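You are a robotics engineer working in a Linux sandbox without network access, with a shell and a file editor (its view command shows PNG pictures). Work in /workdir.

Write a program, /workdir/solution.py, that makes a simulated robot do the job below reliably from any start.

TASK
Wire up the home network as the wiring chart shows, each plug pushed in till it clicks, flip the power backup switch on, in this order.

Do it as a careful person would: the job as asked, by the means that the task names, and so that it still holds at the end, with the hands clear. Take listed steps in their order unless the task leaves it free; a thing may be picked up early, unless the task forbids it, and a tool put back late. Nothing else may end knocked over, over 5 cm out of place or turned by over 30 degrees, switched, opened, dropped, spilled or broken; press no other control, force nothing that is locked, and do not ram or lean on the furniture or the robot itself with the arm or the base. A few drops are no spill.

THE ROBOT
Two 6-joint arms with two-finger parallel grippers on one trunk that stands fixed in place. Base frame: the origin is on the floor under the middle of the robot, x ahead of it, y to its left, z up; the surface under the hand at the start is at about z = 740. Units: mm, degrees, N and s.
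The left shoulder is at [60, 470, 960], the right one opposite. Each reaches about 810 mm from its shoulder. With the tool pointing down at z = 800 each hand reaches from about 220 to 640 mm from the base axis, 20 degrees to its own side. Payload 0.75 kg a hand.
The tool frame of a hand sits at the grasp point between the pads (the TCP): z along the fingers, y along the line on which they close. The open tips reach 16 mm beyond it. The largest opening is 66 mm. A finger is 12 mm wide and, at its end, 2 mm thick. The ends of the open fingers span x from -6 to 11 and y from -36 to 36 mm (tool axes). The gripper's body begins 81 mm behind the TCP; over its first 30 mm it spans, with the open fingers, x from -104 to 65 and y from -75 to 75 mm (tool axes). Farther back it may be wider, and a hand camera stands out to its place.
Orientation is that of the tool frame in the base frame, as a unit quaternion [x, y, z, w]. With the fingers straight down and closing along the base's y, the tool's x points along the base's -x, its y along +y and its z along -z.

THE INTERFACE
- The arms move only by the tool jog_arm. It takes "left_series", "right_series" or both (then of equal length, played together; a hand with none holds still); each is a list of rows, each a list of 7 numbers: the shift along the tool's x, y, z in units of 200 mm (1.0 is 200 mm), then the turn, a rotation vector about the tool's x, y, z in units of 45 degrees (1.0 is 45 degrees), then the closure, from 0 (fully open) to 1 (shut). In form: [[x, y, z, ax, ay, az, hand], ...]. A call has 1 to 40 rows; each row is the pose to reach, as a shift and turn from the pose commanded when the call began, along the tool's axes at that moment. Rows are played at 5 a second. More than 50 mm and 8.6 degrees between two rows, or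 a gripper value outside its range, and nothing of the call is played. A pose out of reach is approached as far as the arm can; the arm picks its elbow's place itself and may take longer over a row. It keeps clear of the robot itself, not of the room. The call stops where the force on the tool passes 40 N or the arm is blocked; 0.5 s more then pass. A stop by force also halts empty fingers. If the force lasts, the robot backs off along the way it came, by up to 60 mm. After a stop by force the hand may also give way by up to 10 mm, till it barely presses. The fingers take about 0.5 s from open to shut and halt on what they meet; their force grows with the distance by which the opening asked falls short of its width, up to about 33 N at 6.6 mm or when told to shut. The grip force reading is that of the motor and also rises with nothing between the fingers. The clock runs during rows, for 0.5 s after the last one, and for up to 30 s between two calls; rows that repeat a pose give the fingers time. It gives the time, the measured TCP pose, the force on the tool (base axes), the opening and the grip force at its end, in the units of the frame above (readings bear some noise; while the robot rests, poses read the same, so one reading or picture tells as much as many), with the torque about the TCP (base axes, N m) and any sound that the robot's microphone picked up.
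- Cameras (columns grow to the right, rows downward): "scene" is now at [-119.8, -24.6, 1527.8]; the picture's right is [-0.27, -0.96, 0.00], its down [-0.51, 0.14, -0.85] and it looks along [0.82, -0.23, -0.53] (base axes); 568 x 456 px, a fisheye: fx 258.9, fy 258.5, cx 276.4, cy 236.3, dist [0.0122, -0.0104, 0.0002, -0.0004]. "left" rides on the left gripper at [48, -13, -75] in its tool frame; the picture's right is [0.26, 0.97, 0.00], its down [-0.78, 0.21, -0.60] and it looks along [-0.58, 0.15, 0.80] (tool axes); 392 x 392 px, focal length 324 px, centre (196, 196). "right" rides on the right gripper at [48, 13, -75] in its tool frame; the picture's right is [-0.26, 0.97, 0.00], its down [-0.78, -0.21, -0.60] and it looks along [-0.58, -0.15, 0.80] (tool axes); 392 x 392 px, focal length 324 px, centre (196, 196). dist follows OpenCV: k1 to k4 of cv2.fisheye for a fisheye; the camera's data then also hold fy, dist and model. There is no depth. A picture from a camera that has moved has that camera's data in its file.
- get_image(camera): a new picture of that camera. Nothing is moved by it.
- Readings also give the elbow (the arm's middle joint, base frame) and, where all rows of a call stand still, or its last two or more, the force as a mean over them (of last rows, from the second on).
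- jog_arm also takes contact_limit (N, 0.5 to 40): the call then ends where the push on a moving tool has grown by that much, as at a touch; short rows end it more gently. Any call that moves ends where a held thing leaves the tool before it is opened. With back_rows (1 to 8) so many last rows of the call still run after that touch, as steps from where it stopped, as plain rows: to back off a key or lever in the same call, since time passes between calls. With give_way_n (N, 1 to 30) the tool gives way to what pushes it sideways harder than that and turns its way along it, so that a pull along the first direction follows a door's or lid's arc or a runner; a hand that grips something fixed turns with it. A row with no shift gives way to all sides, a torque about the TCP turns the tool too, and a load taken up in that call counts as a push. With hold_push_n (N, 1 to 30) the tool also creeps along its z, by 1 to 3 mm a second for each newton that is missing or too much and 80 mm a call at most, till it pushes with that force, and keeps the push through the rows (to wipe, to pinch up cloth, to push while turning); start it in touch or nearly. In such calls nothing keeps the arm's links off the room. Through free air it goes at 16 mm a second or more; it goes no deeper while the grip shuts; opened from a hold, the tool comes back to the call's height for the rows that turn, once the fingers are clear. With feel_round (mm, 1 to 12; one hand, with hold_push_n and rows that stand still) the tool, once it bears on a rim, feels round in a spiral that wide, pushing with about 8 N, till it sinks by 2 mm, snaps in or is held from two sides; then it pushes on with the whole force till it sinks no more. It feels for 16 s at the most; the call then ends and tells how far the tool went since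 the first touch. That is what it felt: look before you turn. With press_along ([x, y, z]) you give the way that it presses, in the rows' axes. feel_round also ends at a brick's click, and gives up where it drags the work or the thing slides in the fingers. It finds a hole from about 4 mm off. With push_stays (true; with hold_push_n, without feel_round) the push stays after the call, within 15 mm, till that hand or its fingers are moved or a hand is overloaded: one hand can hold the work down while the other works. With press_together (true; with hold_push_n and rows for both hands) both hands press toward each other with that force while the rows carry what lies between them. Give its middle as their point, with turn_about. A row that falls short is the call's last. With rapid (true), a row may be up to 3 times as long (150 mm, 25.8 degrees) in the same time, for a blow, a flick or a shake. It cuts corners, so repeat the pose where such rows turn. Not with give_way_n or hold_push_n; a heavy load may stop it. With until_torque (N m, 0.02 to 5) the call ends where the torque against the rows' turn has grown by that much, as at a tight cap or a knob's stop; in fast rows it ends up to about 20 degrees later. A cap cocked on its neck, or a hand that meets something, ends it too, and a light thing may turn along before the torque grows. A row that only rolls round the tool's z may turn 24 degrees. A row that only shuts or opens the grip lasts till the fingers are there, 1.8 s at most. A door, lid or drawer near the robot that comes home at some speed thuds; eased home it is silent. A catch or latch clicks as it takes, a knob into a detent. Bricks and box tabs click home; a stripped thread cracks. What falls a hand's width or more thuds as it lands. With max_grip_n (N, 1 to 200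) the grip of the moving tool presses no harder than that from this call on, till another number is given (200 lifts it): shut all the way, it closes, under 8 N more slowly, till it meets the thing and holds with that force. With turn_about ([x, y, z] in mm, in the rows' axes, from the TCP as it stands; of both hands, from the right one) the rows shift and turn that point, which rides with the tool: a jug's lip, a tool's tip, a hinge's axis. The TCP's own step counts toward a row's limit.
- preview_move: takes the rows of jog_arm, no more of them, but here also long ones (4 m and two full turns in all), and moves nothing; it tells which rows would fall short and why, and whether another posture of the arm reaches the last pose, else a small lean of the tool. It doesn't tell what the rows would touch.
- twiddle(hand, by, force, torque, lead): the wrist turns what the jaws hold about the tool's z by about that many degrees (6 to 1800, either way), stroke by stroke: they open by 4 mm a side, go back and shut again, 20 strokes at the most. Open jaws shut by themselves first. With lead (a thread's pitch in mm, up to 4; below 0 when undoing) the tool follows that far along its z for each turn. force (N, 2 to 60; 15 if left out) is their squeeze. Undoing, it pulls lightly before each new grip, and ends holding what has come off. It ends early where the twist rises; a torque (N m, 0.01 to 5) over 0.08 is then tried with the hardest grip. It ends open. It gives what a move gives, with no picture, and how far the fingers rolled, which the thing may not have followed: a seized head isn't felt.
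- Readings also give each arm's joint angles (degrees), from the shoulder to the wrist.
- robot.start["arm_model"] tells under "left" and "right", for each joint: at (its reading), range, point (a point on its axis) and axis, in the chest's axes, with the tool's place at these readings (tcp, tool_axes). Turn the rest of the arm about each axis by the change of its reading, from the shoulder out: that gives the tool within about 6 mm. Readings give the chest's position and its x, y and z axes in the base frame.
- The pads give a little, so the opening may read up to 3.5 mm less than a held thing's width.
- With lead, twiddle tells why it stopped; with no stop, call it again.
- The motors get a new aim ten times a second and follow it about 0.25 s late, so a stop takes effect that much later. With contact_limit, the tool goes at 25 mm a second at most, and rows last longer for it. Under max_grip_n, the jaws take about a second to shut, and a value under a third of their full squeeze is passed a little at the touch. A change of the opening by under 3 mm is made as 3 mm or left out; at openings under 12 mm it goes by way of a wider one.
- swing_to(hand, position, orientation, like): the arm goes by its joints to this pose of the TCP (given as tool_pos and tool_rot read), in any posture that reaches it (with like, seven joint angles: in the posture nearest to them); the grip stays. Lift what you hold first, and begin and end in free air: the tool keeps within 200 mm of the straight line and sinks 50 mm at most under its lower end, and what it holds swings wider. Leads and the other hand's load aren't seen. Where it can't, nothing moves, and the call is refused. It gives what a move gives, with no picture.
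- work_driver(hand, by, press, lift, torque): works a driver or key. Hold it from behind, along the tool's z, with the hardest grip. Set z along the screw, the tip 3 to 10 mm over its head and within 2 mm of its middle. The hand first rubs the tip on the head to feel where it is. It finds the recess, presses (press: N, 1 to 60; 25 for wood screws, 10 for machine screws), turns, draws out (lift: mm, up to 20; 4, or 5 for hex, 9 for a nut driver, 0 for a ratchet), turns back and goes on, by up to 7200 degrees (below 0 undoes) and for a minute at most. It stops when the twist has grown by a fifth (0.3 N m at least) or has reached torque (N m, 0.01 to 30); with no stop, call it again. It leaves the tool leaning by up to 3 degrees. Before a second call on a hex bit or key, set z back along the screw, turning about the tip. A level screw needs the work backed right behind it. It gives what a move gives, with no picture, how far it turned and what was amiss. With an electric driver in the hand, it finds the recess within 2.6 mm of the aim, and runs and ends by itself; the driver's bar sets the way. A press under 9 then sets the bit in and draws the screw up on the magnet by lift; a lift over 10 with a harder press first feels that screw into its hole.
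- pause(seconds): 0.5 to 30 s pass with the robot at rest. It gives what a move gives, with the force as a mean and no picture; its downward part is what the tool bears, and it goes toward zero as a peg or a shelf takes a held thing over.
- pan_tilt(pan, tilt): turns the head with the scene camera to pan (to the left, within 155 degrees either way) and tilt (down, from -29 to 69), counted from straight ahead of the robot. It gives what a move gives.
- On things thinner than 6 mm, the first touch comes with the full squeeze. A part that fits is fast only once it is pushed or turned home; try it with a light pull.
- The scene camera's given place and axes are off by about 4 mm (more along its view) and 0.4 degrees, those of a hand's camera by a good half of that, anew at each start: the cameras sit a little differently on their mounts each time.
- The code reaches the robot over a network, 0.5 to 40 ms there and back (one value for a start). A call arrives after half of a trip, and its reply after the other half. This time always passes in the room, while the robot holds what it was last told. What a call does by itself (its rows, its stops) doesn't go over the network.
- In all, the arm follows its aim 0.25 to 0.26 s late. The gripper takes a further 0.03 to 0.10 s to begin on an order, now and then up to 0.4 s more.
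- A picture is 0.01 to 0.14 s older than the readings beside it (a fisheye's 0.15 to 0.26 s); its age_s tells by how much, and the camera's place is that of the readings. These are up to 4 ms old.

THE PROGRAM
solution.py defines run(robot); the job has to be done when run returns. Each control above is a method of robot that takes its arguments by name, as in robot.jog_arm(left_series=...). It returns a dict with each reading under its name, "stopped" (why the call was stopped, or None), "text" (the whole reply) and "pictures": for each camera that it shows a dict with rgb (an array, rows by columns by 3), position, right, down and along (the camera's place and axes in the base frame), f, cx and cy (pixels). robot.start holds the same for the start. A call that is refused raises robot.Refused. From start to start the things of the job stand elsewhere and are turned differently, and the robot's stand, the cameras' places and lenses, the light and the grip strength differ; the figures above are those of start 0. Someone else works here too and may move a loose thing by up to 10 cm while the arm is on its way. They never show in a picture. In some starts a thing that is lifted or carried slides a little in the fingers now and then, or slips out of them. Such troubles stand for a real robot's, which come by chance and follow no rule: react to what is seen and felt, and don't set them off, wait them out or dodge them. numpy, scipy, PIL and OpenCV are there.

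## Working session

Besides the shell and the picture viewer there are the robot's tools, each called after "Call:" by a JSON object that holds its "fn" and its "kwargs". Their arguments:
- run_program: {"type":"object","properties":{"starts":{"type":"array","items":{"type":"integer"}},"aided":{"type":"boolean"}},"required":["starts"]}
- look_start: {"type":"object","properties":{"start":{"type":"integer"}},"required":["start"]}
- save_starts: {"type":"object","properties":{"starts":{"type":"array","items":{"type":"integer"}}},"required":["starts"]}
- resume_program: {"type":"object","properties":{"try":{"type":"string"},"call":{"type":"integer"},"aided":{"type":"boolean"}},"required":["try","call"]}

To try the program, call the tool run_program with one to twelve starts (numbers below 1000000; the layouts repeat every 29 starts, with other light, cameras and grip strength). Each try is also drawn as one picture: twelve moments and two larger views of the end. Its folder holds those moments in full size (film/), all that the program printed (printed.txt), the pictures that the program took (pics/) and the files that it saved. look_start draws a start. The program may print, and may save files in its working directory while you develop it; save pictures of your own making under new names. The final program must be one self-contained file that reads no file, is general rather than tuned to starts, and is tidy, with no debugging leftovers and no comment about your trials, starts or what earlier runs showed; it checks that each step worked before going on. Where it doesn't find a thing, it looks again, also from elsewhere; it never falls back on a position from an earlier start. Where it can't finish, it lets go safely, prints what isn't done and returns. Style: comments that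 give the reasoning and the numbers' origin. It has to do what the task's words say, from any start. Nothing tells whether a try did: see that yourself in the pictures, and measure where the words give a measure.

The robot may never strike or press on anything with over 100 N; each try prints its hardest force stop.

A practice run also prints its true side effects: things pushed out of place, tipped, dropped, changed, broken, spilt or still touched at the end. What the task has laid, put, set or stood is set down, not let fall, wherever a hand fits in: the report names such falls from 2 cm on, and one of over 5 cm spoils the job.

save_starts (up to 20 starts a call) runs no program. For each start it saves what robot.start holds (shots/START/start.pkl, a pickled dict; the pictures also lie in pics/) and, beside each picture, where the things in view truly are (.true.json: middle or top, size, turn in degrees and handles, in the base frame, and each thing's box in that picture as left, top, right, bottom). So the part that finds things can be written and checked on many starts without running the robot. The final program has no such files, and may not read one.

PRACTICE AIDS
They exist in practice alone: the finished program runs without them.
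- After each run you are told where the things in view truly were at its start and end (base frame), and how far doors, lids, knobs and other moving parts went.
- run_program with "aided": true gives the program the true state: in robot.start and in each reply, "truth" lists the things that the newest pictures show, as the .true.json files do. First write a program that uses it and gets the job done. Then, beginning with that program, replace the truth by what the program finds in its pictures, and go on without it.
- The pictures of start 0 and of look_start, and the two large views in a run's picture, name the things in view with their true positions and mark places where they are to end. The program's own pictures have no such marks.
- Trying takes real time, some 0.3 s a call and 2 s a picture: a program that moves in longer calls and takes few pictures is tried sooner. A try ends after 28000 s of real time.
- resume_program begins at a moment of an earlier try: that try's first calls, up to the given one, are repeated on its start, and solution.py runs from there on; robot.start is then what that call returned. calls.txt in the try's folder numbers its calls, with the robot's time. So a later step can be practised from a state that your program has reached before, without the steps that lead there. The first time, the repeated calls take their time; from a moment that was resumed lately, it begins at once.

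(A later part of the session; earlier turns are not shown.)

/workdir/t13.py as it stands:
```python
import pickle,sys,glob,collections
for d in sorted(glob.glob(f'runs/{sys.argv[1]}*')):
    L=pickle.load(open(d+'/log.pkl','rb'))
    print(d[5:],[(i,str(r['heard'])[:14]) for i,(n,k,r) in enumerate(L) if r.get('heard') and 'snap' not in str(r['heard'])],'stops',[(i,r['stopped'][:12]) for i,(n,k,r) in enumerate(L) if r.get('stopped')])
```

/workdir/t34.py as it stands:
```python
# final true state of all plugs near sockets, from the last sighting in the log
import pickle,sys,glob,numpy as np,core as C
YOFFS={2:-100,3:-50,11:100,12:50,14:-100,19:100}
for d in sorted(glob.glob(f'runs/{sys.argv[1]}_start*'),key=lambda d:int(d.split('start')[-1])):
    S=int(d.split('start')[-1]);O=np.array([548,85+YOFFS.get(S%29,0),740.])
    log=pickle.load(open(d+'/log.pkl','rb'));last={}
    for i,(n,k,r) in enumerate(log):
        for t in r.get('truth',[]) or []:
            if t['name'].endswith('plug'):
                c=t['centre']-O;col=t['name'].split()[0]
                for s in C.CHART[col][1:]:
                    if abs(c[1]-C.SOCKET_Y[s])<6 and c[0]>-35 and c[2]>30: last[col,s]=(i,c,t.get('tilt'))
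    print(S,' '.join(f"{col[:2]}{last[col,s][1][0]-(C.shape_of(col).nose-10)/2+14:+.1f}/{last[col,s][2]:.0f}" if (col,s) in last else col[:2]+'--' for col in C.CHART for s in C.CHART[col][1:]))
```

Call:
{"fn": "run_program", "kwargs": {"starts": [523,736,756,797,831,844,882,909,937,964,991,1031], "aided": true}}

```text
start 523: the program ran to its end; ended at 1590 s after 1129 calls; force stops 0; side effects: none; picture: runs/040_start523/film.png
truly, at the start (base frame, mm): yellow network lead middle [300.0, 190.0, 743.0]; yellow network plug middle [422.0, 249.0, 746.0], turned -78.0 degrees; yellow network plug middle [435.0, 188.0, 746.0], turned -78.0 degrees; orange power lead middle [364.0, 115.0, 743.0]; orange power plug middle [456.0, 150.0, 746.0], turned -87.0 degrees; orange power plug middle [459.0, 88.0, 746.0], turned -87.0 degrees; black power lead middle [386.0, 343.0, 743.0]; black power plug middle [469.0, 396.0, 746.0], turned -76.0 degrees; black power plug middle [484.0, 336.0, 746.0], turned -76.0 degrees; blue network lead middle [330.0, -161.0, 743.0]; blue network plug middle [441.0, -163.0, 746.0], turned -107.0 degrees; blue network plug middle [422.0, -222.0, 746.0], turned -107.0 degrees; purple usb lead middle [392.0, -340.0, 743.0]; green audio lead middle [304.0, -13.0, 743.0]; green audio plug middle [424.0, -6.0, 745.0], turned -102.0 degrees; green audio plug middle [412.0, -67.0, 745.0], turned -102.0 degrees
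truly, at the end (base frame, mm): yellow network lead middle [427.0, 249.0, 758.0]; yellow network plug middle [536.0, 107.0, 780.0], turned -90.0 degrees; orange power lead middle [442.0, 306.0, 765.0]; black power lead middle [442.0, 184.0, 762.0]; black power plug middle [534.0, 220.0, 780.0], turned -90.0 degrees; black power plug middle [534.0, 151.0, 780.0], turned -90.0 degrees; blue network lead middle [433.0, 9.0, 761.0]; blue network plug middle [535.0, 63.0, 780.0], turned -90.0 degrees; purple usb lead middle [434.0, -153.0, 762.0]; green audio lead middle [427.0, -222.0, 761.0]; green audio plug middle [536.0, -307.0, 780.0], turned -90.0 degrees; memory module middle [400.0, -615.0, 769.0], turned -90.0 degrees; memory module middle [444.0, -615.0, 769.0], turned -90.0 degrees; blue tape gun middle [412.0, 614.0, 769.0], turned 10.0 degrees; network card middle [484.0, -612.0, 778.0], turned -90.0 degrees; graphics card middle [540.0, -614.0, 782.0], turned -90.0 degrees
truly, parts that move: power backup switch turns from -11 (shut) to 11 (open) degrees: -11 at the start, -11 to 11 on the way, 11 at the end
All is wired, and the switch is on.

start 736: the program ran to its end; ended at 2294 s after 1577 calls; force stops 2, the hardest at 50 N; side effects: none; picture: runs/040_start736/film.png
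truly, at the start (base frame, mm): yellow network lead middle [316.0, 356.0, 743.0]; yellow network plug middle [451.0, 356.0, 746.0], turned -101.0 degrees; yellow network plug middle [437.0, 296.0, 746.0], turned -104.0 degrees; orange power lead middle [328.0, 133.0, 747.0]; orange power plug middle [427.0, 169.0, 746.0], turned -53.0 degrees; black power lead middle [428.0, 418.0, 743.0]; black power plug middle [500.0, 486.0, 746.0], turned -65.0 degrees; black power plug middle [527.0, 430.0, 746.0], turned -65.0 degrees; blue network lead middle [333.0, -9.0, 743.0]; blue network plug middle [444.0, -4.0, 746.0], turned -104.0 degrees; blue network plug middle [429.0, -65.0, 746.0], turned -104.0 degrees; purple usb lead middle [412.0, -163.0, 743.0]; purple usb plug middle [519.0, -144.0, 745.0], turned -97.0 degrees; purple usb plug middle [512.0, -206.0, 745.0], turned -97.0 degrees; green audio lead middle [327.0, 136.0, 743.0]; green audio plug middle [430.0, 72.0, 745.0], turned -106.0 degrees
truly, at the end (base frame, mm): yellow network lead middle [427.0, 348.0, 758.0]; orange power lead middle [442.0, 406.0, 766.0]; black power lead middle [441.0, 286.0, 768.0]; blue network lead middle [433.0, 111.0, 763.0]; blue network plug middle [536.0, 54.0, 780.0], turned -90.0 degrees; purple usb lead middle [434.0, -53.0, 761.0]; purple usb plug middle [533.0, 10.0, 779.0], turned -90.0 degrees; green audio lead middle [428.0, -119.0, 758.0]; green audio plug middle [536.0, -34.0, 780.0], turned -90.0 degrees; memory module middle [400.0, -515.0, 769.0], turned -90.0 degrees; memory module middle [444.0, -515.0, 769.0], turned -90.0 degrees; network card middle [484.0, -512.0, 778.0], turned -90.0 degrees; graphics card middle [540.0, -514.0, 782.0], turned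 -90.0 degrees; slotted foam holder middle [518.0, -515.0, 754.0], turned -90.0 degrees; disk drive middle [588.0, -515.0, 786.0], turned -90.0 degrees; disk drive middle [634.0, -515.0, 786.0], turned -90.0 degrees
truly, parts that move: power backup switch turns from -11 (shut) to 11 (open) degrees: -11 at the start, -11 to 10.9 on the way, 10.9 at the end
orange plug: the plug would not go in
green plug: the fingers closed to 12.9 mm on the plug
green plug: the fingers closed to 12.9 mm on the plug
green lead: something stiff is in the fingers' way
green lead: something stiff is in the fingers' way
green lead: the fingers closed to 0.0 mm on the cable
All is wired, and the switch is on.

start 756: the program ran to its end; ended at 1488 s after 1050 calls; force stops 0; side effects: none; picture: runs/040_start756/film.png
truly, at the start (base frame, mm): yellow network lead middle [334.0, 132.0, 743.0]; yellow network plug middle [469.0, 127.0, 746.0], turned -106.0 degrees; yellow network plug middle [452.0, 67.0, 746.0], turned -106.0 degrees; orange power lead middle [413.0, 3.0, 743.0]; orange power plug middle [511.0, 14.0, 746.0], turned -102.0 degrees; orange power plug middle [499.0, -47.0, 746.0], turned -102.0 degrees; black power lead middle [419.0, 359.0, 743.0]; black power plug middle [517.0, 369.0, 746.0], turned -103.0 degrees; black power plug middle [504.0, 309.0, 746.0], turned -103.0 degrees; blue network lead middle [324.0, -277.0, 743.0]; blue network plug middle [430.0, -245.0, 746.0], turned -90.0 degrees; blue network plug middle [430.0, -307.0, 746.0], turned -90.0 degrees; purple usb lead middle [404.0, -394.0, 743.0]; purple usb plug middle [495.0, -335.0, 745.0], turned -74.0 degrees; green audio lead middle [387.0, -126.0, 743.0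]; green audio plug middle [507.0, -144.0, 745.0], turned -113.0 degrees
truly, at the end (base frame, mm): yellow network lead middle [427.0, 148.0, 759.0]; yellow network plug middle [536.0, 7.0, 780.0], turned -90.0 degrees; orange power lead middle [442.0, 205.0, 765.0]; black power lead middle [441.0, 86.0, 765.0]; black power plug middle [534.0, 120.0, 779.0], turned -90.0 degrees; black power plug middle [534.0, 51.0, 780.0], turned -90.0 degrees; blue network lead middle [433.0, -92.0, 761.0]; blue network plug middle [535.0, -37.0, 780.0], turned -90.0 degrees; purple usb lead middle [434.0, -252.0, 762.0]; purple usb plug middle [534.0, -315.0, 780.0], turned -90.0 degrees; green audio lead middle [428.0, -321.0, 761.0]; green audio plug middle [536.0, -407.0, 780.0], turned -90.0 degrees; blue tape gun middle [412.0, 514.0, 769.0], turned 10.0 degrees; memory module middle [400.0, -715.0, 769.0], turned -90.0 degrees; memory module middle [444.0, -715.0, 769.0], turned -90.0 degrees; network card middle [484.0, -712.0, 778.0], turned -90.0 degrees
truly, parts that move: power backup switch turns from -11 (shut) to 11 (open) degrees: -11 at the start, -11 to 11 on the way, 11 at the end; brown carton back bottom flap turns from 90 (shut) to 0 (open) degrees: 0 at the start, 0 to 0 on the way, 0 at the end; brown carton back wall turns from 90 (shut) to 0 (open) degrees: 178 at the start, 178 to 178 on the way, 178 at the end; brown carton back top flap turns from 90 (shut) to 0 (open) degrees: 0 at the start, 0 to 0 on the way, 0 at the end
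All is wired, and the switch is on.

start 797: the program ran to its end; ended at 1581 s after 1079 calls; force stops 0; side effects: none; picture: runs/040_start797/film.png
truly, at the start (base frame, mm): yellow network lead middle [366.0, 152.0, 743.0]; yellow network plug middle [500.0, 181.0, 746.0], turned -97.0 degrees; yellow network plug middle [492.0, 119.0, 746.0], turned -97.0 degrees; orange power lead middle [436.0, 98.0, 749.0]; orange power plug middle [498.0, 24.0, 746.0], turned -124.0 degrees; black power lead middle [294.0, 212.0, 743.0]; black power plug middle [377.0, 266.0, 746.0], turned -76.0 degrees; black power plug middle [393.0, 206.0, 746.0], turned -76.0 degrees; blue network lead middle [329.0, -226.0, 743.0]; blue network plug middle [436.0, -252.0, 746.0], turned -120.0 degrees; blue network plug middle [405.0, -306.0, 746.0], turned -120.0 degrees; purple usb lead middle [364.0, -437.0, 743.0]; purple usb plug middle [449.0, -369.0, 745.0], turned -68.0 degrees; purple usb plug middle [472.0, -427.0, 745.0], turned -68.0 degrees; green audio lead middle [268.0, -40.0, 743.0]; green audio plug middle [379.0, 8.0, 745.0], turned -81.0 degrees
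truly, at the end (base frame, mm): yellow network lead middle [427.0, 145.0, 758.0]; yellow network plug middle [535.0, 7.0, 779.0], turned -89.0 degrees; orange power lead middle [442.0, 203.0, 770.0]; black power lead middle [442.0, 90.0, 762.0]; black power plug middle [534.0, 120.0, 780.0], turned -90.0 degrees; black power plug middle [533.0, 51.0, 779.0], turned -89.0 degrees; blue network lead middle [433.0, -92.0, 761.0]; blue network plug middle [536.0, -37.0, 780.0], turned -90.0 degrees; purple usb lead middle [434.0, -252.0, 762.0]; purple usb plug middle [534.0, -315.0, 780.0], turned -90.0 degrees; green audio lead middle [481.0, -306.0, 773.0]; green audio plug middle [536.0, -407.0, 780.0], turned -90.0 degrees; blue tape gun middle [412.0, 514.0, 769.0], turned 10.0 degrees; memory module middle [400.0, -715.0, 769.0], turned -90.0 degrees; memory module middle [444.0, -715.0, 769.0], turned -90.0 degrees; network card middle [484.0, -712.0, 778.0], turned -90.0 degrees
truly, parts that move: power backup switch turns from -11 (shut) to 11 (open) degrees: -11 at the start, -11 to 11 on the way, 11 at the end; brown carton back bottom flap turns from 90 (shut) to 0 (open) degrees: 0 at the start, 0 to 0 on the way, 0 at the end; brown carton back wall turns from 90 (shut) to 0 (open) degrees: 178 at the start, 178 to 178 on the way, 178 at the end; brown carton back top flap turns from 90 (shut) to 0 (open) degrees: 0 at the start, 0 to 0 on the way, 0 at the end
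All is wired, and the switch is on.

start 831: the program ran to its end; ended at 1739 s after 1185 calls; force stops 0; side effects: none; picture: runs/040_start831/film.png
truly, at the start (base frame, mm): yellow network lead middle [354.0, 322.0, 743.0]; yellow network plug middle [489.0, 319.0, 746.0], turned -105.0 degrees; yellow network plug middle [473.0, 259.0, 746.0], turned -105.0 degrees; orange power lead middle [370.0, 131.0, 743.0]; black power lead middle [429.0, 503.0, 743.0]; black power plug middle [508.0, 564.0, 746.0], turned -70.0 degrees; black power plug middle [529.0, 505.0, 746.0], turned -70.0 degrees; blue network lead middle [367.0, -15.0, 743.0]; blue network plug middle [476.0, 2.0, 746.0], turned -98.0 degrees; blue network plug middle [468.0, -60.0, 746.0], turned -98.0 degrees; purple usb lead middle [278.0, -166.0, 743.0]; purple usb plug middle [377.0, -121.0, 745.0], turned -82.0 degrees; purple usb plug middle [386.0, -183.0, 745.0], turned -82.0 degrees; green audio lead middle [291.0, 68.0, 744.0]; green audio plug middle [389.0, 139.0, 746.0], turned -68.0 degrees; green audio plug middle [411.0, 81.0, 745.0], turned -69.0 degrees
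truly, at the end (base frame, mm): yellow network lead middle [427.0, 349.0, 759.0]; orange power lead middle [442.0, 405.0, 766.0]; black power lead middle [441.0, 286.0, 765.0]; blue network lead middle [433.0, 109.0, 761.0]; blue network plug middle [535.0, 54.0, 780.0], turned -90.0 degrees; purple usb lead middle [434.0, -52.0, 761.0]; purple usb plug middle [533.0, 10.0, 780.0], turned -90.0 degrees; green audio lead middle [432.0, -114.0, 773.0]; green audio plug middle [536.0, -34.0, 780.0], turned 90.0 degrees; memory module middle [400.0, -515.0, 769.0], turned -90.0 degrees; memory module middle [444.0, -515.0, 769.0], turned -90.0 degrees; network card middle [484.0, -512.0, 778.0], turned -90.0 degrees; graphics card middle [540.0, -514.0, 782.0], turned -90.0 degrees; slotted foam holder middle [518.0, -515.0, 754.0], turned -90.0 degrees; disk drive middle [588.0, -515.0, 786.0], turned -90.0 degrees; disk drive middle [634.0, -515.0, 786.0], turned -90.0 degrees
truly, parts that move: power backup switch turns from -11 (shut) to 11 (open) degrees: -11 at the start, -11 to 11 on the way, 11 at the end
black plug: the fingers closed to 0.0 mm on the plug
All is wired, and the switch is on.

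start 844: the program ran to its end; ended at 1830 s after 1261 calls; force stops 0; side effects: none; picture: runs/040_start844/film.png
truly, at the start (base frame, mm): yellow network lead middle [316.0, 170.0, 743.0]; yellow network plug middle [448.0, 197.0, 746.0], turned -92.0 degrees; yellow network plug middle [447.0, 135.0, 746.0], turned -92.0 degrees; orange power lead middle [416.0, -25.0, 743.0]; orange power plug middle [477.0, 52.0, 746.0], turned -56.0 degrees; black power lead middle [385.0, 285.0, 743.0]; black power plug middle [480.0, 313.0, 746.0], turned -92.0 degrees; black power plug middle [478.0, 251.0, 746.0], turned -92.0 degrees; blue network lead middle [413.0, -236.0, 744.0]; blue network plug middle [510.0, -222.0, 746.0], turned -111.0 degrees; blue network plug middle [520.0, -291.0, 746.0], turned -103.0 degrees; purple usb lead middle [265.0, -336.0, 743.0]; purple usb plug middle [367.0, -300.0, 745.0], turned -87.0 degrees; purple usb plug middle [370.0, -362.0, 745.0], turned -87.0 degrees; green audio lead middle [385.0, -176.0, 744.0]; green audio plug middle [473.0, -99.0, 745.0], turned -64.0 degrees
truly, at the end (base frame, mm): yellow network lead middle [427.0, 208.0, 763.0]; yellow network plug middle [535.0, 57.0, 780.0], turned -90.0 degrees; orange power lead middle [442.0, 252.0, 768.0]; black power lead middle [462.0, 140.0, 765.0]; black power plug middle [534.0, 170.0, 779.0], turned -90.0 degrees; black power plug middle [533.0, 101.0, 779.0], turned -90.0 degrees; blue network lead middle [433.0, -43.0, 761.0]; blue network plug middle [535.0, 13.0, 780.0], turned -89.0 degrees; purple usb lead middle [434.0, -202.0, 762.0]; green audio lead middle [428.0, -269.0, 760.0]; green audio plug middle [536.0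, -357.0, 780.0], turned 90.0 degrees; blue tape gun middle [412.0, 564.0, 769.0], turned 10.0 degrees; memory module middle [400.0, -665.0, 769.0], turned -90.0 degrees; memory module middle [444.0, -665.0, 769.0], turned -90.0 degrees; network card middle [484.0, -662.0, 778.0], turned -90.0 degrees; graphics card middle [540.0, -664.0, 782.0], turned -90.0 degrees
truly, parts that move: power backup switch turns from -11 (shut) to 11 (open) degrees: -11 at the start, -11 to 10.9 on the way, 10.9 at the end
black plug: the plug has shifted in the fingers
green lead: the fingers closed to 0.0 mm on the cable
All is wired, and the switch is on.

start 882: the program ran to its end; ended at 1618 s after 1091 calls; force stops 0; side effects: none; picture: runs/040_start882/film.png
truly, at the start (base frame, mm): yellow network lead middle [387.0, 196.0, 743.0]; yellow network plug middle [517.0, 229.0, 746.0], turned -88.0 degrees; yellow network plug middle [519.0, 168.0, 746.0], turned -87.0 degrees; orange power lead middle [327.0, 141.0, 745.0]; orange power plug middle [403.0, 204.0, 746.0], turned -68.0 degrees; orange power plug middle [427.0, 141.0, 746.0], turned -73.0 degrees; black power lead middle [376.0, 424.0, 743.0]; black power plug middle [473.0, 446.0, 746.0], turned -95.0 degrees; black power plug middle [467.0, 385.0, 746.0], turned -95.0 degrees; blue network lead middle [293.0, -59.0, 743.0]; blue network plug middle [403.0, -68.0, 746.0], turned -111.0 degrees; blue network plug middle [381.0, -126.0, 746.0], turned -111.0 degrees; purple usb lead middle [372.0, -267.0, 743.0]; purple usb plug middle [458.0, -202.0, 745.0], turned -69.0 degrees; purple usb plug middle [480.0, -260.0, 745.0], turned -69.0 degrees; green audio lead middle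 [349.0, 26.0, 743.0]
truly, at the end (base frame, mm): yellow network lead middle [427.0, 294.0, 759.0]; yellow network plug middle [535.0, 157.0, 780.0], turned -90.0 degrees; orange power lead middle [506.0, 332.0, 765.0]; black power lead middle [441.0, 234.0, 765.0]; black power plug middle [534.0, 270.0, 780.0], turned -90.0 degrees; black power plug middle [534.0, 200.0, 780.0], turned -88.0 degrees; blue network lead middle [433.0, 58.0, 761.0]; blue network plug middle [535.0, 113.0, 780.0], turned -90.0 degrees; purple usb lead middle [434.0, -101.0, 761.0]; green audio lead middle [429.0, -171.0, 777.0]; memory module middle [400.0, -565.0, 769.0], turned -90.0 degrees; memory module middle [444.0, -565.0, 769.0], turned -90.0 degrees; network card middle [484.0, -562.0, 778.0], turned -90.0 degrees; graphics card middle [540.0, -564.0, 782.0], turned -90.0 degrees; slotted foam holder middle [518.0, -565.0, 754.0], turned -90.0 degrees; blue tape gun middle [412.0, 664.0, 769.0], turned 10.0 degrees
truly, parts that move: power backup switch turns from -11 (shut) to 11 (open) degrees: -11 at the start, -11 to 11 on the way, 11 at the end
All is wired, and the switch is on.

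start 909: the program ran to its end; ended at 1754 s after 1189 calls; force stops 0; side effects: none; picture: runs/040_start909/film.png
truly, at the start (base frame, mm): yellow network lead middle [391.0, 148.0, 743.0]; yellow network plug middle [526.0, 162.0, 746.0], turned -98.0 degrees; yellow network plug middle [516.0, 100.0, 746.0], turned -96.0 degrees; orange power lead middle [333.0, 93.0, 745.0]; orange power plug middle [407.0, 163.0, 746.0], turned -65.0 degrees; orange power plug middle [434.0, 89.0, 746.0], turned -72.0 degrees; black power lead middle [395.0, 416.0, 743.0]; black power plug middle [476.0, 358.0, 746.0], turned -107.0 degrees; blue network lead middle [349.0, -155.0, 743.0]; blue network plug middle [459.0, -162.0, 746.0], turned -110.0 degrees; blue network plug middle [438.0, -219.0, 746.0], turned -109.0 degrees; purple usb lead middle [418.0, -266.0, 743.0]; purple usb plug middle [523.0, -240.0, 745.0], turned -92.0 degrees; purple usb plug middle [521.0, -301.0, 745.0], turned -92.0 degrees; green audio lead middle [390.0, -16.0, 743.0]; green audio plug middle [511.0, -19.0, 745.0], turned -106.0 degrees
truly, at the end (base frame, mm): yellow network lead middle [427.0, 248.0, 759.0]; yellow network plug middle [536.0, 107.0, 780.0], turned -90.0 degrees; orange power lead middle [442.0, 306.0, 766.0]; black power lead middle [440.0, 187.0, 766.0]; blue network lead middle [433.0, 10.0, 761.0]; blue network plug middle [535.0, 63.0, 780.0], turned -90.0 degrees; blue network plug middle [535.0, -45.0, 780.0], turned -91.0 degrees; purple usb lead middle [434.0, -152.0, 762.0]; green audio lead middle [430.0, -212.0, 769.0]; green audio plug middle [536.0, -307.0, 780.0], turned -90.0 degrees; memory module middle [400.0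, -615.0, 769.0], turned -90.0 degrees; blue tape gun middle [412.0, 614.0, 769.0], turned 10.0 degrees; memory module middle [444.0, -615.0, 769.0], turned -90.0 degrees; network card middle [484.0, -612.0, 778.0], turned -90.0 degrees; graphics card middle [540.0, -614.0, 782.0], turned -90.0 degrees; slotted foam holder middle [518.0, -615.0, 754.0], turned -90.0 degrees
truly, parts that move: power backup switch turns from -11 (shut) to 11 (open) degrees: -11 at the start, -11 to 10.9 on the way, 10.9 at the end
orange plug: the fingers closed to 0.0 mm on the plug
All is wired, and the switch is on.

start 937: the program ran to its end; ended at 1686 s after 1164 calls; force stops 0; side effects: none; picture: runs/040_start937/film.png
truly, at the start (base frame, mm): yellow network lead middle [306.0, 147.0, 743.0]; yellow network plug middle [420.0, 219.0, 746.0], turned -71.0 degrees; yellow network plug middle [440.0, 160.0, 746.0], turned -71.0 degrees; orange power lead middle [406.0, 29.0, 743.0]; orange power plug middle [503.0, 46.0, 746.0], turned -62.0 degrees; black power lead middle [433.0, 486.0, 743.0]; black power plug middle [530.0, 464.0, 746.0], turned -121.0 degrees; black power plug middle [498.0, 410.0, 746.0], turned -121.0 degrees; blue network lead middle [324.0, -141.0, 743.0]; blue network plug middle [434.0, -138.0, 746.0], turned -105.0 degrees; blue network plug middle [418.0, -198.0, 746.0], turned -106.0 degrees; purple usb lead middle [377.0, -228.0, 743.0]; purple usb plug middle [485.0, -238.0, 745.0], turned -112.0 degrees; green audio lead middle [388.0, -100.0, 746.0]; green audio plug middle [474.0, -21.0, 745.0], turned -56.0 degrees; green audio plug middle [509.0, -72.0, 745.0], turned -56.0 degrees
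truly, at the end (base frame, mm): yellow network lead middle [427.0, 248.0, 759.0]; yellow network plug middle [536.0, 107.0, 780.0], turned -90.0 degrees; orange power lead middle [442.0, 305.0, 766.0]; black power lead middle [441.0, 185.0, 765.0]; black power plug middle [534.0, 220.0, 780.0], turned -90.0 degrees; black power plug middle [534.0, 151.0, 780.0], turned -90.0 degrees; blue network lead middle [433.0, 9.0, 761.0]; blue network plug middle [535.0, 63.0, 780.0], turned -90.0 degrees; purple usb lead middle [434.0, -152.0, 761.0]; green audio lead middle [428.0, -227.0, 762.0]; memory module middle [400.0, -615.0, 769.0], turned -90.0 degrees; memory module middle [444.0, -615.0, 769.0], turned -90.0 degrees; network card middle [484.0, -612.0, 778.0], turned -90.0 degrees; blue tape gun middle [412.0, 614.0, 769.0], turned 10.0 degrees; graphics card middle [540.0, -614.0, 782.0], turned -90.0 degrees; slotted foam holder middle [518.0, -615.0, 754.0], turned -90.0 degrees
truly, parts that move: power backup switch turns from -11 (shut) to 11 (open) degrees: -11 at the start, -11 to 11 on the way, 11 at the end
All is wired, and the switch is on.

start 964: the program ran to its end; ended at 1524 s after 1059 calls; force stops 0; side effects: none; picture: runs/040_start964/film.png
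truly, at the start (base frame, mm): yellow network lead middle [376.0, 317.0, 743.0]; yellow network plug middle [503.0, 276.0, 746.0], turned -120.0 degrees; yellow network plug middle [472.0, 222.0, 746.0], turned -119.0 degrees; orange power lead middle [323.0, 87.0, 745.0]; orange power plug middle [413.0, 126.0, 746.0], turned -86.0 degrees; orange power plug middle [419.0, 63.0, 746.0], turned -85.0 degrees; black power lead middle [300.0, 279.0, 744.0]; black power plug middle [383.0, 333.0, 746.0], turned -82.0 degrees; black power plug middle [402.0, 241.0, 746.0], turned -95.0 degrees; blue network lead middle [413.0, -137.0, 743.0]; blue network plug middle [520.0, -111.0, 746.0], turned -93.0 degrees; blue network plug middle [517.0, -173.0, 746.0], turned -92.0 degrees; purple usb lead middle [256.0, -278.0, 743.0]; purple usb plug middle [361.0, -251.0, 745.0], turned -92.0 degrees; purple usb plug middle [358.0, -313.0, 745.0], turned -92.0 degrees; green audio lead middle [362.0, 32.0, 743.0]
truly, at the end (base frame, mm): yellow network lead middle [427.0, 247.0, 758.0]; yellow network plug middle [535.0, 107.0, 780.0], turned -90.0 degrees; orange power lead middle [441.0, 306.0, 765.0]; black power lead middle [441.0, 184.0, 767.0]; black power plug middle [534.0, 220.0, 780.0], turned -90.0 degrees; black power plug middle [534.0, 151.0, 779.0], turned -90.0 degrees; blue network lead middle [433.0, 9.0, 761.0]; blue network plug middle [536.0, 63.0, 780.0], turned -90.0 degrees; purple usb lead middle [434.0, -152.0, 762.0]; green audio lead middle [427.0, -221.0, 761.0]; green audio plug middle [536.0, -307.0, 780.0], turned -90.0 degrees; memory module middle [400.0, -615.0, 769.0], turned -90.0 degrees; blue tape gun middle [412.0, 614.0, 769.0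], turned 10.0 degrees; memory module middle [444.0, -615.0, 769.0], turned -90.0 degrees; network card middle [484.0, -612.0, 778.0], turned -90.0 degrees; graphics card middle [540.0, -614.0, 782.0], turned -90.0 degrees
truly, parts that move: power backup switch turns from -11 (shut) to 11 (open) degrees: -11 at the start, -11 to 11 on the way, 11 at the end
All is wired, and the switch is on.

start 991: the program ran to its end; ended at 1502 s after 1055 calls; force stops 0; side effects: none; picture: runs/040_start991/film.png
truly, at the start (base frame, mm): yellow network lead middle [353.0, 287.0, 743.0]; yellow network plug middle [478.0, 337.0, 746.0], turned -81.0 degrees; yellow network plug middle [487.0, 276.0, 746.0], turned -82.0 degrees; orange power lead middle [368.0, 43.0, 743.0]; orange power plug middle [450.0, 98.0, 746.0], turned -74.0 degrees; orange power plug middle [467.0, 39.0, 746.0], turned -74.0 degrees; black power lead middle [285.0, 312.0, 744.0]; black power plug middle [369.0, 364.0, 746.0], turned -76.0 degrees; black power plug middle [384.0, 303.0, 746.0], turned -77.0 degrees; blue network lead middle [303.0, -79.0, 743.0]; blue network plug middle [406.0, -118.0, 746.0], turned -127.0 degrees; blue network plug middle [368.0, -167.0, 746.0], turned -127.0 degrees; purple usb lead middle [394.0, -274.0, 743.0]; purple usb plug middle [502.0, -282.0, 745.0], turned -110.0 degrees; purple usb plug middle [480.0, -340.0, 745.0], turned -110.0 degrees; green audio lead middle [389.0, -77.0, 748.0]
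truly, at the end (base frame, mm): yellow network lead middle [427.0, 249.0, 759.0]; yellow network plug middle [535.0, 107.0, 780.0], turned -90.0 degrees; orange power lead middle [442.0, 306.0, 766.0]; black power lead middle [441.0, 185.0, 766.0]; black power plug middle [534.0, 220.0, 779.0], turned -90.0 degrees; black power plug middle [534.0, 151.0, 780.0], turned -90.0 degrees; blue network lead middle [433.0, 9.0, 761.0]; blue network plug middle [535.0, 63.0, 780.0], turned -90.0 degrees; purple usb lead middle [434.0, -152.0, 762.0]; green audio lead middle [427.0, -221.0, 763.0]; green audio plug middle [536.0, -307.0, 780.0], turned -90.0 degrees; memory module middle [400.0, -615.0, 769.0], turned -90.0 degrees; memory module middle [444.0, -615.0, 769.0], turned -90.0 degrees; blue tape gun middle [412.0, 614.0, 769.0], turned 10.0 degrees; network card middle [484.0, -612.0, 778.0], turned -90.0 degrees; graphics card middle [540.0, -614.0, 782.0], turned -90.0 degrees
truly, parts that move: power backup switch turns from -11 (shut) to 11 (open) degrees: -11 at the start, -11 to 11 on the way, 11 at the end
All is wired, and the switch is on.

start 1031: the program ran to its end; ended at 1588 s after 1103 calls; force stops 0; side effects: none; picture: runs/040_start1031/film.png
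truly, at the start (base frame, mm): yellow network lead middle [349.0, 262.0, 744.0]; yellow network plug middle [475.0, 287.0, 746.0], turned -95.0 degrees; yellow network plug middle [484.0, 229.0, 746.0], turned -93.0 degrees; orange power lead middle [435.0, 53.0, 743.0]; orange power plug middle [497.0, -28.0, 746.0], turned -92.0 degrees; black power lead middle [361.0, 337.0, 744.0]; black power plug middle [434.0, 406.0, 746.0], turned -64.0 degrees; black power plug middle [458.0, 349.0, 746.0], turned -64.0 degrees; blue network lead middle [271.0, -195.0, 744.0]; blue network plug middle [359.0, -121.0, 746.0], turned -60.0 degrees; blue network plug middle [359.0, -157.0, 747.0], turned -46.0 degrees; purple usb lead middle [311.0, -254.0, 744.0]; purple usb plug middle [420.0, -238.0, 745.0], turned -95.0 degrees; purple usb plug middle [408.0, -290.0, 745.0], turned -93.0 degrees; green audio lead middle [298.0, 37.0, 743.0]; green audio plug middle [418.0, 41.0, 746.0], turned -102.0 degrees
truly, at the end (base frame, mm): yellow network lead middle [427.0, 247.0, 759.0]; yellow network plug middle [536.0, 107.0, 780.0], turned -90.0 degrees; orange power lead middle [463.0, 348.0, 772.0]; black power lead middle [441.0, 185.0, 766.0]; black power plug middle [533.0, 151.0, 779.0], turned 90.0 degrees; black power plug middle [533.0, 220.0, 779.0], turned 90.0 degrees; blue network lead middle [439.0, -15.0, 762.0]; blue network plug middle [536.0, 63.0, 780.0], turned -90.0 degrees; purple usb lead middle [439.0, -130.0, 764.0]; green audio lead middle [427.0, -220.0, 762.0]; green audio plug middle [536.0, -307.0, 780.0], turned -90.0 degrees; memory module middle [400.0, -615.0, 769.0], turned -90.0 degrees; blue tape gun middle [412.0, 614.0, 769.0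], turned 10.0 degrees; memory module middle [444.0, -615.0, 769.0], turned -90.0 degrees; network card middle [484.0, -612.0, 778.0], turned -90.0 degrees; graphics card middle [540.0, -614.0, 782.0], turned -90.0 degrees
truly, parts that move: power backup switch turns from -11 (shut) to 11 (open) degrees: -11 at the start, -11 to 11 on the way, 11 at the end
All is wired, and the switch is on.
```

```bash
cd /workdir; python t34.py 040; python t13.py 040 | cut -c1-250; python tr.py 040_start736 | cut -c1-200 | grep -v "CHECK\|SWITCH"
```

```text
523 ye+0.5/90 ye+0.5/90 bl+0.0/91 bl+0.0/90 or+0.0/91 or+0.0/90 bl-0.5/91 bl-0.5/91 pu+0.5/91 pu+0.5/90 gr+0.0/90 gr+0.0/90
736 ye+0.5/90 ye+0.5/90 bl+0.0/91 bl+0.0/90 or+0.0/90 or+0.0/90 bl+0.5/90 bl+0.5/90 pu-0.5/92 pu+0.5/91 gr+0.0/91 gr+0.0/90
756 ye+0.5/90 ye+0.5/90 bl+0.0/92 bl+0.0/91 or+0.0/92 or+0.0/90 bl-0.5/91 bl+0.5/90 pu+0.5/90 pu+0.5/91 gr+0.0/90 gr+0.0/90
797 ye-0.5/90 ye-0.5/92 bl+0.0/91 bl-1.0/93 or+0.0/90 or+0.0/91 bl+0.5/91 bl+0.5/90 pu+0.5/91 pu+0.5/90 gr+0.0/91 gr+0.0/90
831 ye+0.5/90 ye+0.5/90 bl+0.0/91 bl+0.0/91 or+0.0/90 or+0.0/89 bl+0.5/90 bl-0.5/91 pu-0.5/91 pu-0.5/92 gr+0.0/90 gr+0.0/90
844 ye+0.5/90 ye-0.5/91 bl+0.0/92 bl-1.0/92 or+0.0/93 or+0.0/90 bl-0.5/90 bl+0.5/90 pu+0.5/91 pu+0.5/90 gr+0.0/90 gr+0.0/90
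882 ye+0.5/90 ye-0.5/91 bl+0.0/90 bl+0.0/89 or+0.0/91 or+0.0/91 bl-0.5/91 bl-0.5/91 pu-0.5/92 pu+0.5/91 gr+0.0/91 gr+0.0/90
909 ye-0.5/90 ye+0.5/90 bl+0.0/89 bl-1.0/94 or+0.0/90 or+0.0/91 bl-0.5/91 bl-0.5/91 pu+0.5/90 pu+0.5/91 gr+0.0/90 gr+0.0/90
937 ye+0.5/90 ye+0.5/90 bl+0.0/91 bl+0.0/91 or+0.0/90 or+0.0/90 bl-0.5/91 bl-0.5/91 pu+0.5/90 pu-0.5/92 gr+0.0/91 gr+0.0/91
964 ye+0.5/90 ye-0.5/91 bl+0.0/90 bl+0.0/92 or+0.0/92 or+0.0/92 bl+0.5/90 bl+0.5/90 pu-0.5/91 pu+0.5/90 gr+0.0/90 gr+0.0/90
991 ye-0.5/90 ye-0.5/91 bl+0.0/91 bl+0.0/89 or+0.0/90 or+0.0/90 bl-0.5/91 bl-0.5/91 pu+0.5/91 pu+0.5/91 gr+0.0/91 gr+0.0/90
1031 ye+0.5/90 ye+0.5/90 bl-1.0/93 bl-1.0/93 or+0.0/92 or+0.0/91 bl+0.5/90 bl+0.5/90 pu-0.5/91 pu+0.5/90 gr+0.0/90 gr+0.0/90
040_start1031 [(1080, 'click')] stops []
040_start523 [(1106, 'click')] stops []
040_start736 [(1549, 'click')] stops [(482, 'stopped in r'), (520, 'stopped in r')]
040_start756 [(1031, 'click')] stops []
040_start797 [(1058, 'click')] stops []
040_start831 [(1162, 'click')] stops []
040_start844 [(207, 'pop'), (1238, 'click')] stops []
040_start882 [(1070, 'click')] stops []
040_start909 [(1164, 'click')] stops []
040_start937 [(1143, 'click')] stops []
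040_start964 [(1033, 'click')] stops []
040_start991 [(1034, 'click')] stops []
040_start736 [1576] H 12 m 6 b 0
   [302] orange [-194 51] yaw 58 x0.8 left p22 256 room [14 14] cov 0 end 1 [59 2 -1] lay LIFT (-243, 41, 70, 0) (-130, 295, 60, 0) [-200 66] m m m H
   [432] DRAG tugs orange from call 433 [(-118, 63, -61)] None -> [(-118, 63, -61)]
   [432] orange [-118 63] yaw -61 x3.0 left p22 185 room [3 2] cov 3 end 2 [-62 -2 4] s s !plug would not go in lay [-190 48] -87
   [724] purple [-28 -329] yaw -7 x0.0 right p26 None room [14 14] cov 0 end 1 [-7 1 -3] lay [-130 -176] 23
   [762] purple [-127 -175] yaw 29 x0.0 left p42 -175 room [14 14] cov 0 end 1 [29 0 2] m m H
   [928] green [-102 -53] yaw -16 x0.5 left p26 None room [14 14] cov 0 end 1 [-16 1 1] lay LIFT (-243, -112, -70, 0) (-138, -353, -60, -20) [-200 -137] lay [-180 -320] -70
   [970] green [-185 -327] yaw -83 x0.5 right p22 -392.5 room [14 14] cov 0 end 1 [-85 10 22] !fingers closed to 12.9 mm on
   [999] green [-186 -326] yaw -84 x0.5 right p22 -392.5 room [14 14] cov 0 end 1 [-85 9 24] !fingers closed to 12.9 mm on
   [1050] DRAG green from call 1029 left [(-292, -71, 7), (-317, -33, 7), (-326, 147, -9)] -> [(-295, -78, 157)]
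   [1073] DRAG green from call 1055 left [(-278, -83, -17), (-326, -57, -18), (-326, -27, -26)] -> [(-294, -80, 158)]
   [1104] DRAG green from call 1077 left [(-262, -91, -20), (-327, -65, -20), (-325, -271, 49)] -> [(-300, -98, 174)]
   [1134] DRAG tugs green from call 1111 [(-300, -98, 174)] [[-243, -105], [-179, -108]] -> [(-239, -103, 177)]
   [1137] green [-238 -104] yaw 177 x0.5 left p26 None room [14 14] cov 0 end 1 [177 0 3] lay LIFT (-243, -112, -70, 0) (-138, -353, -60, -20) [-200 -137] lay [-270 -352] -91
```

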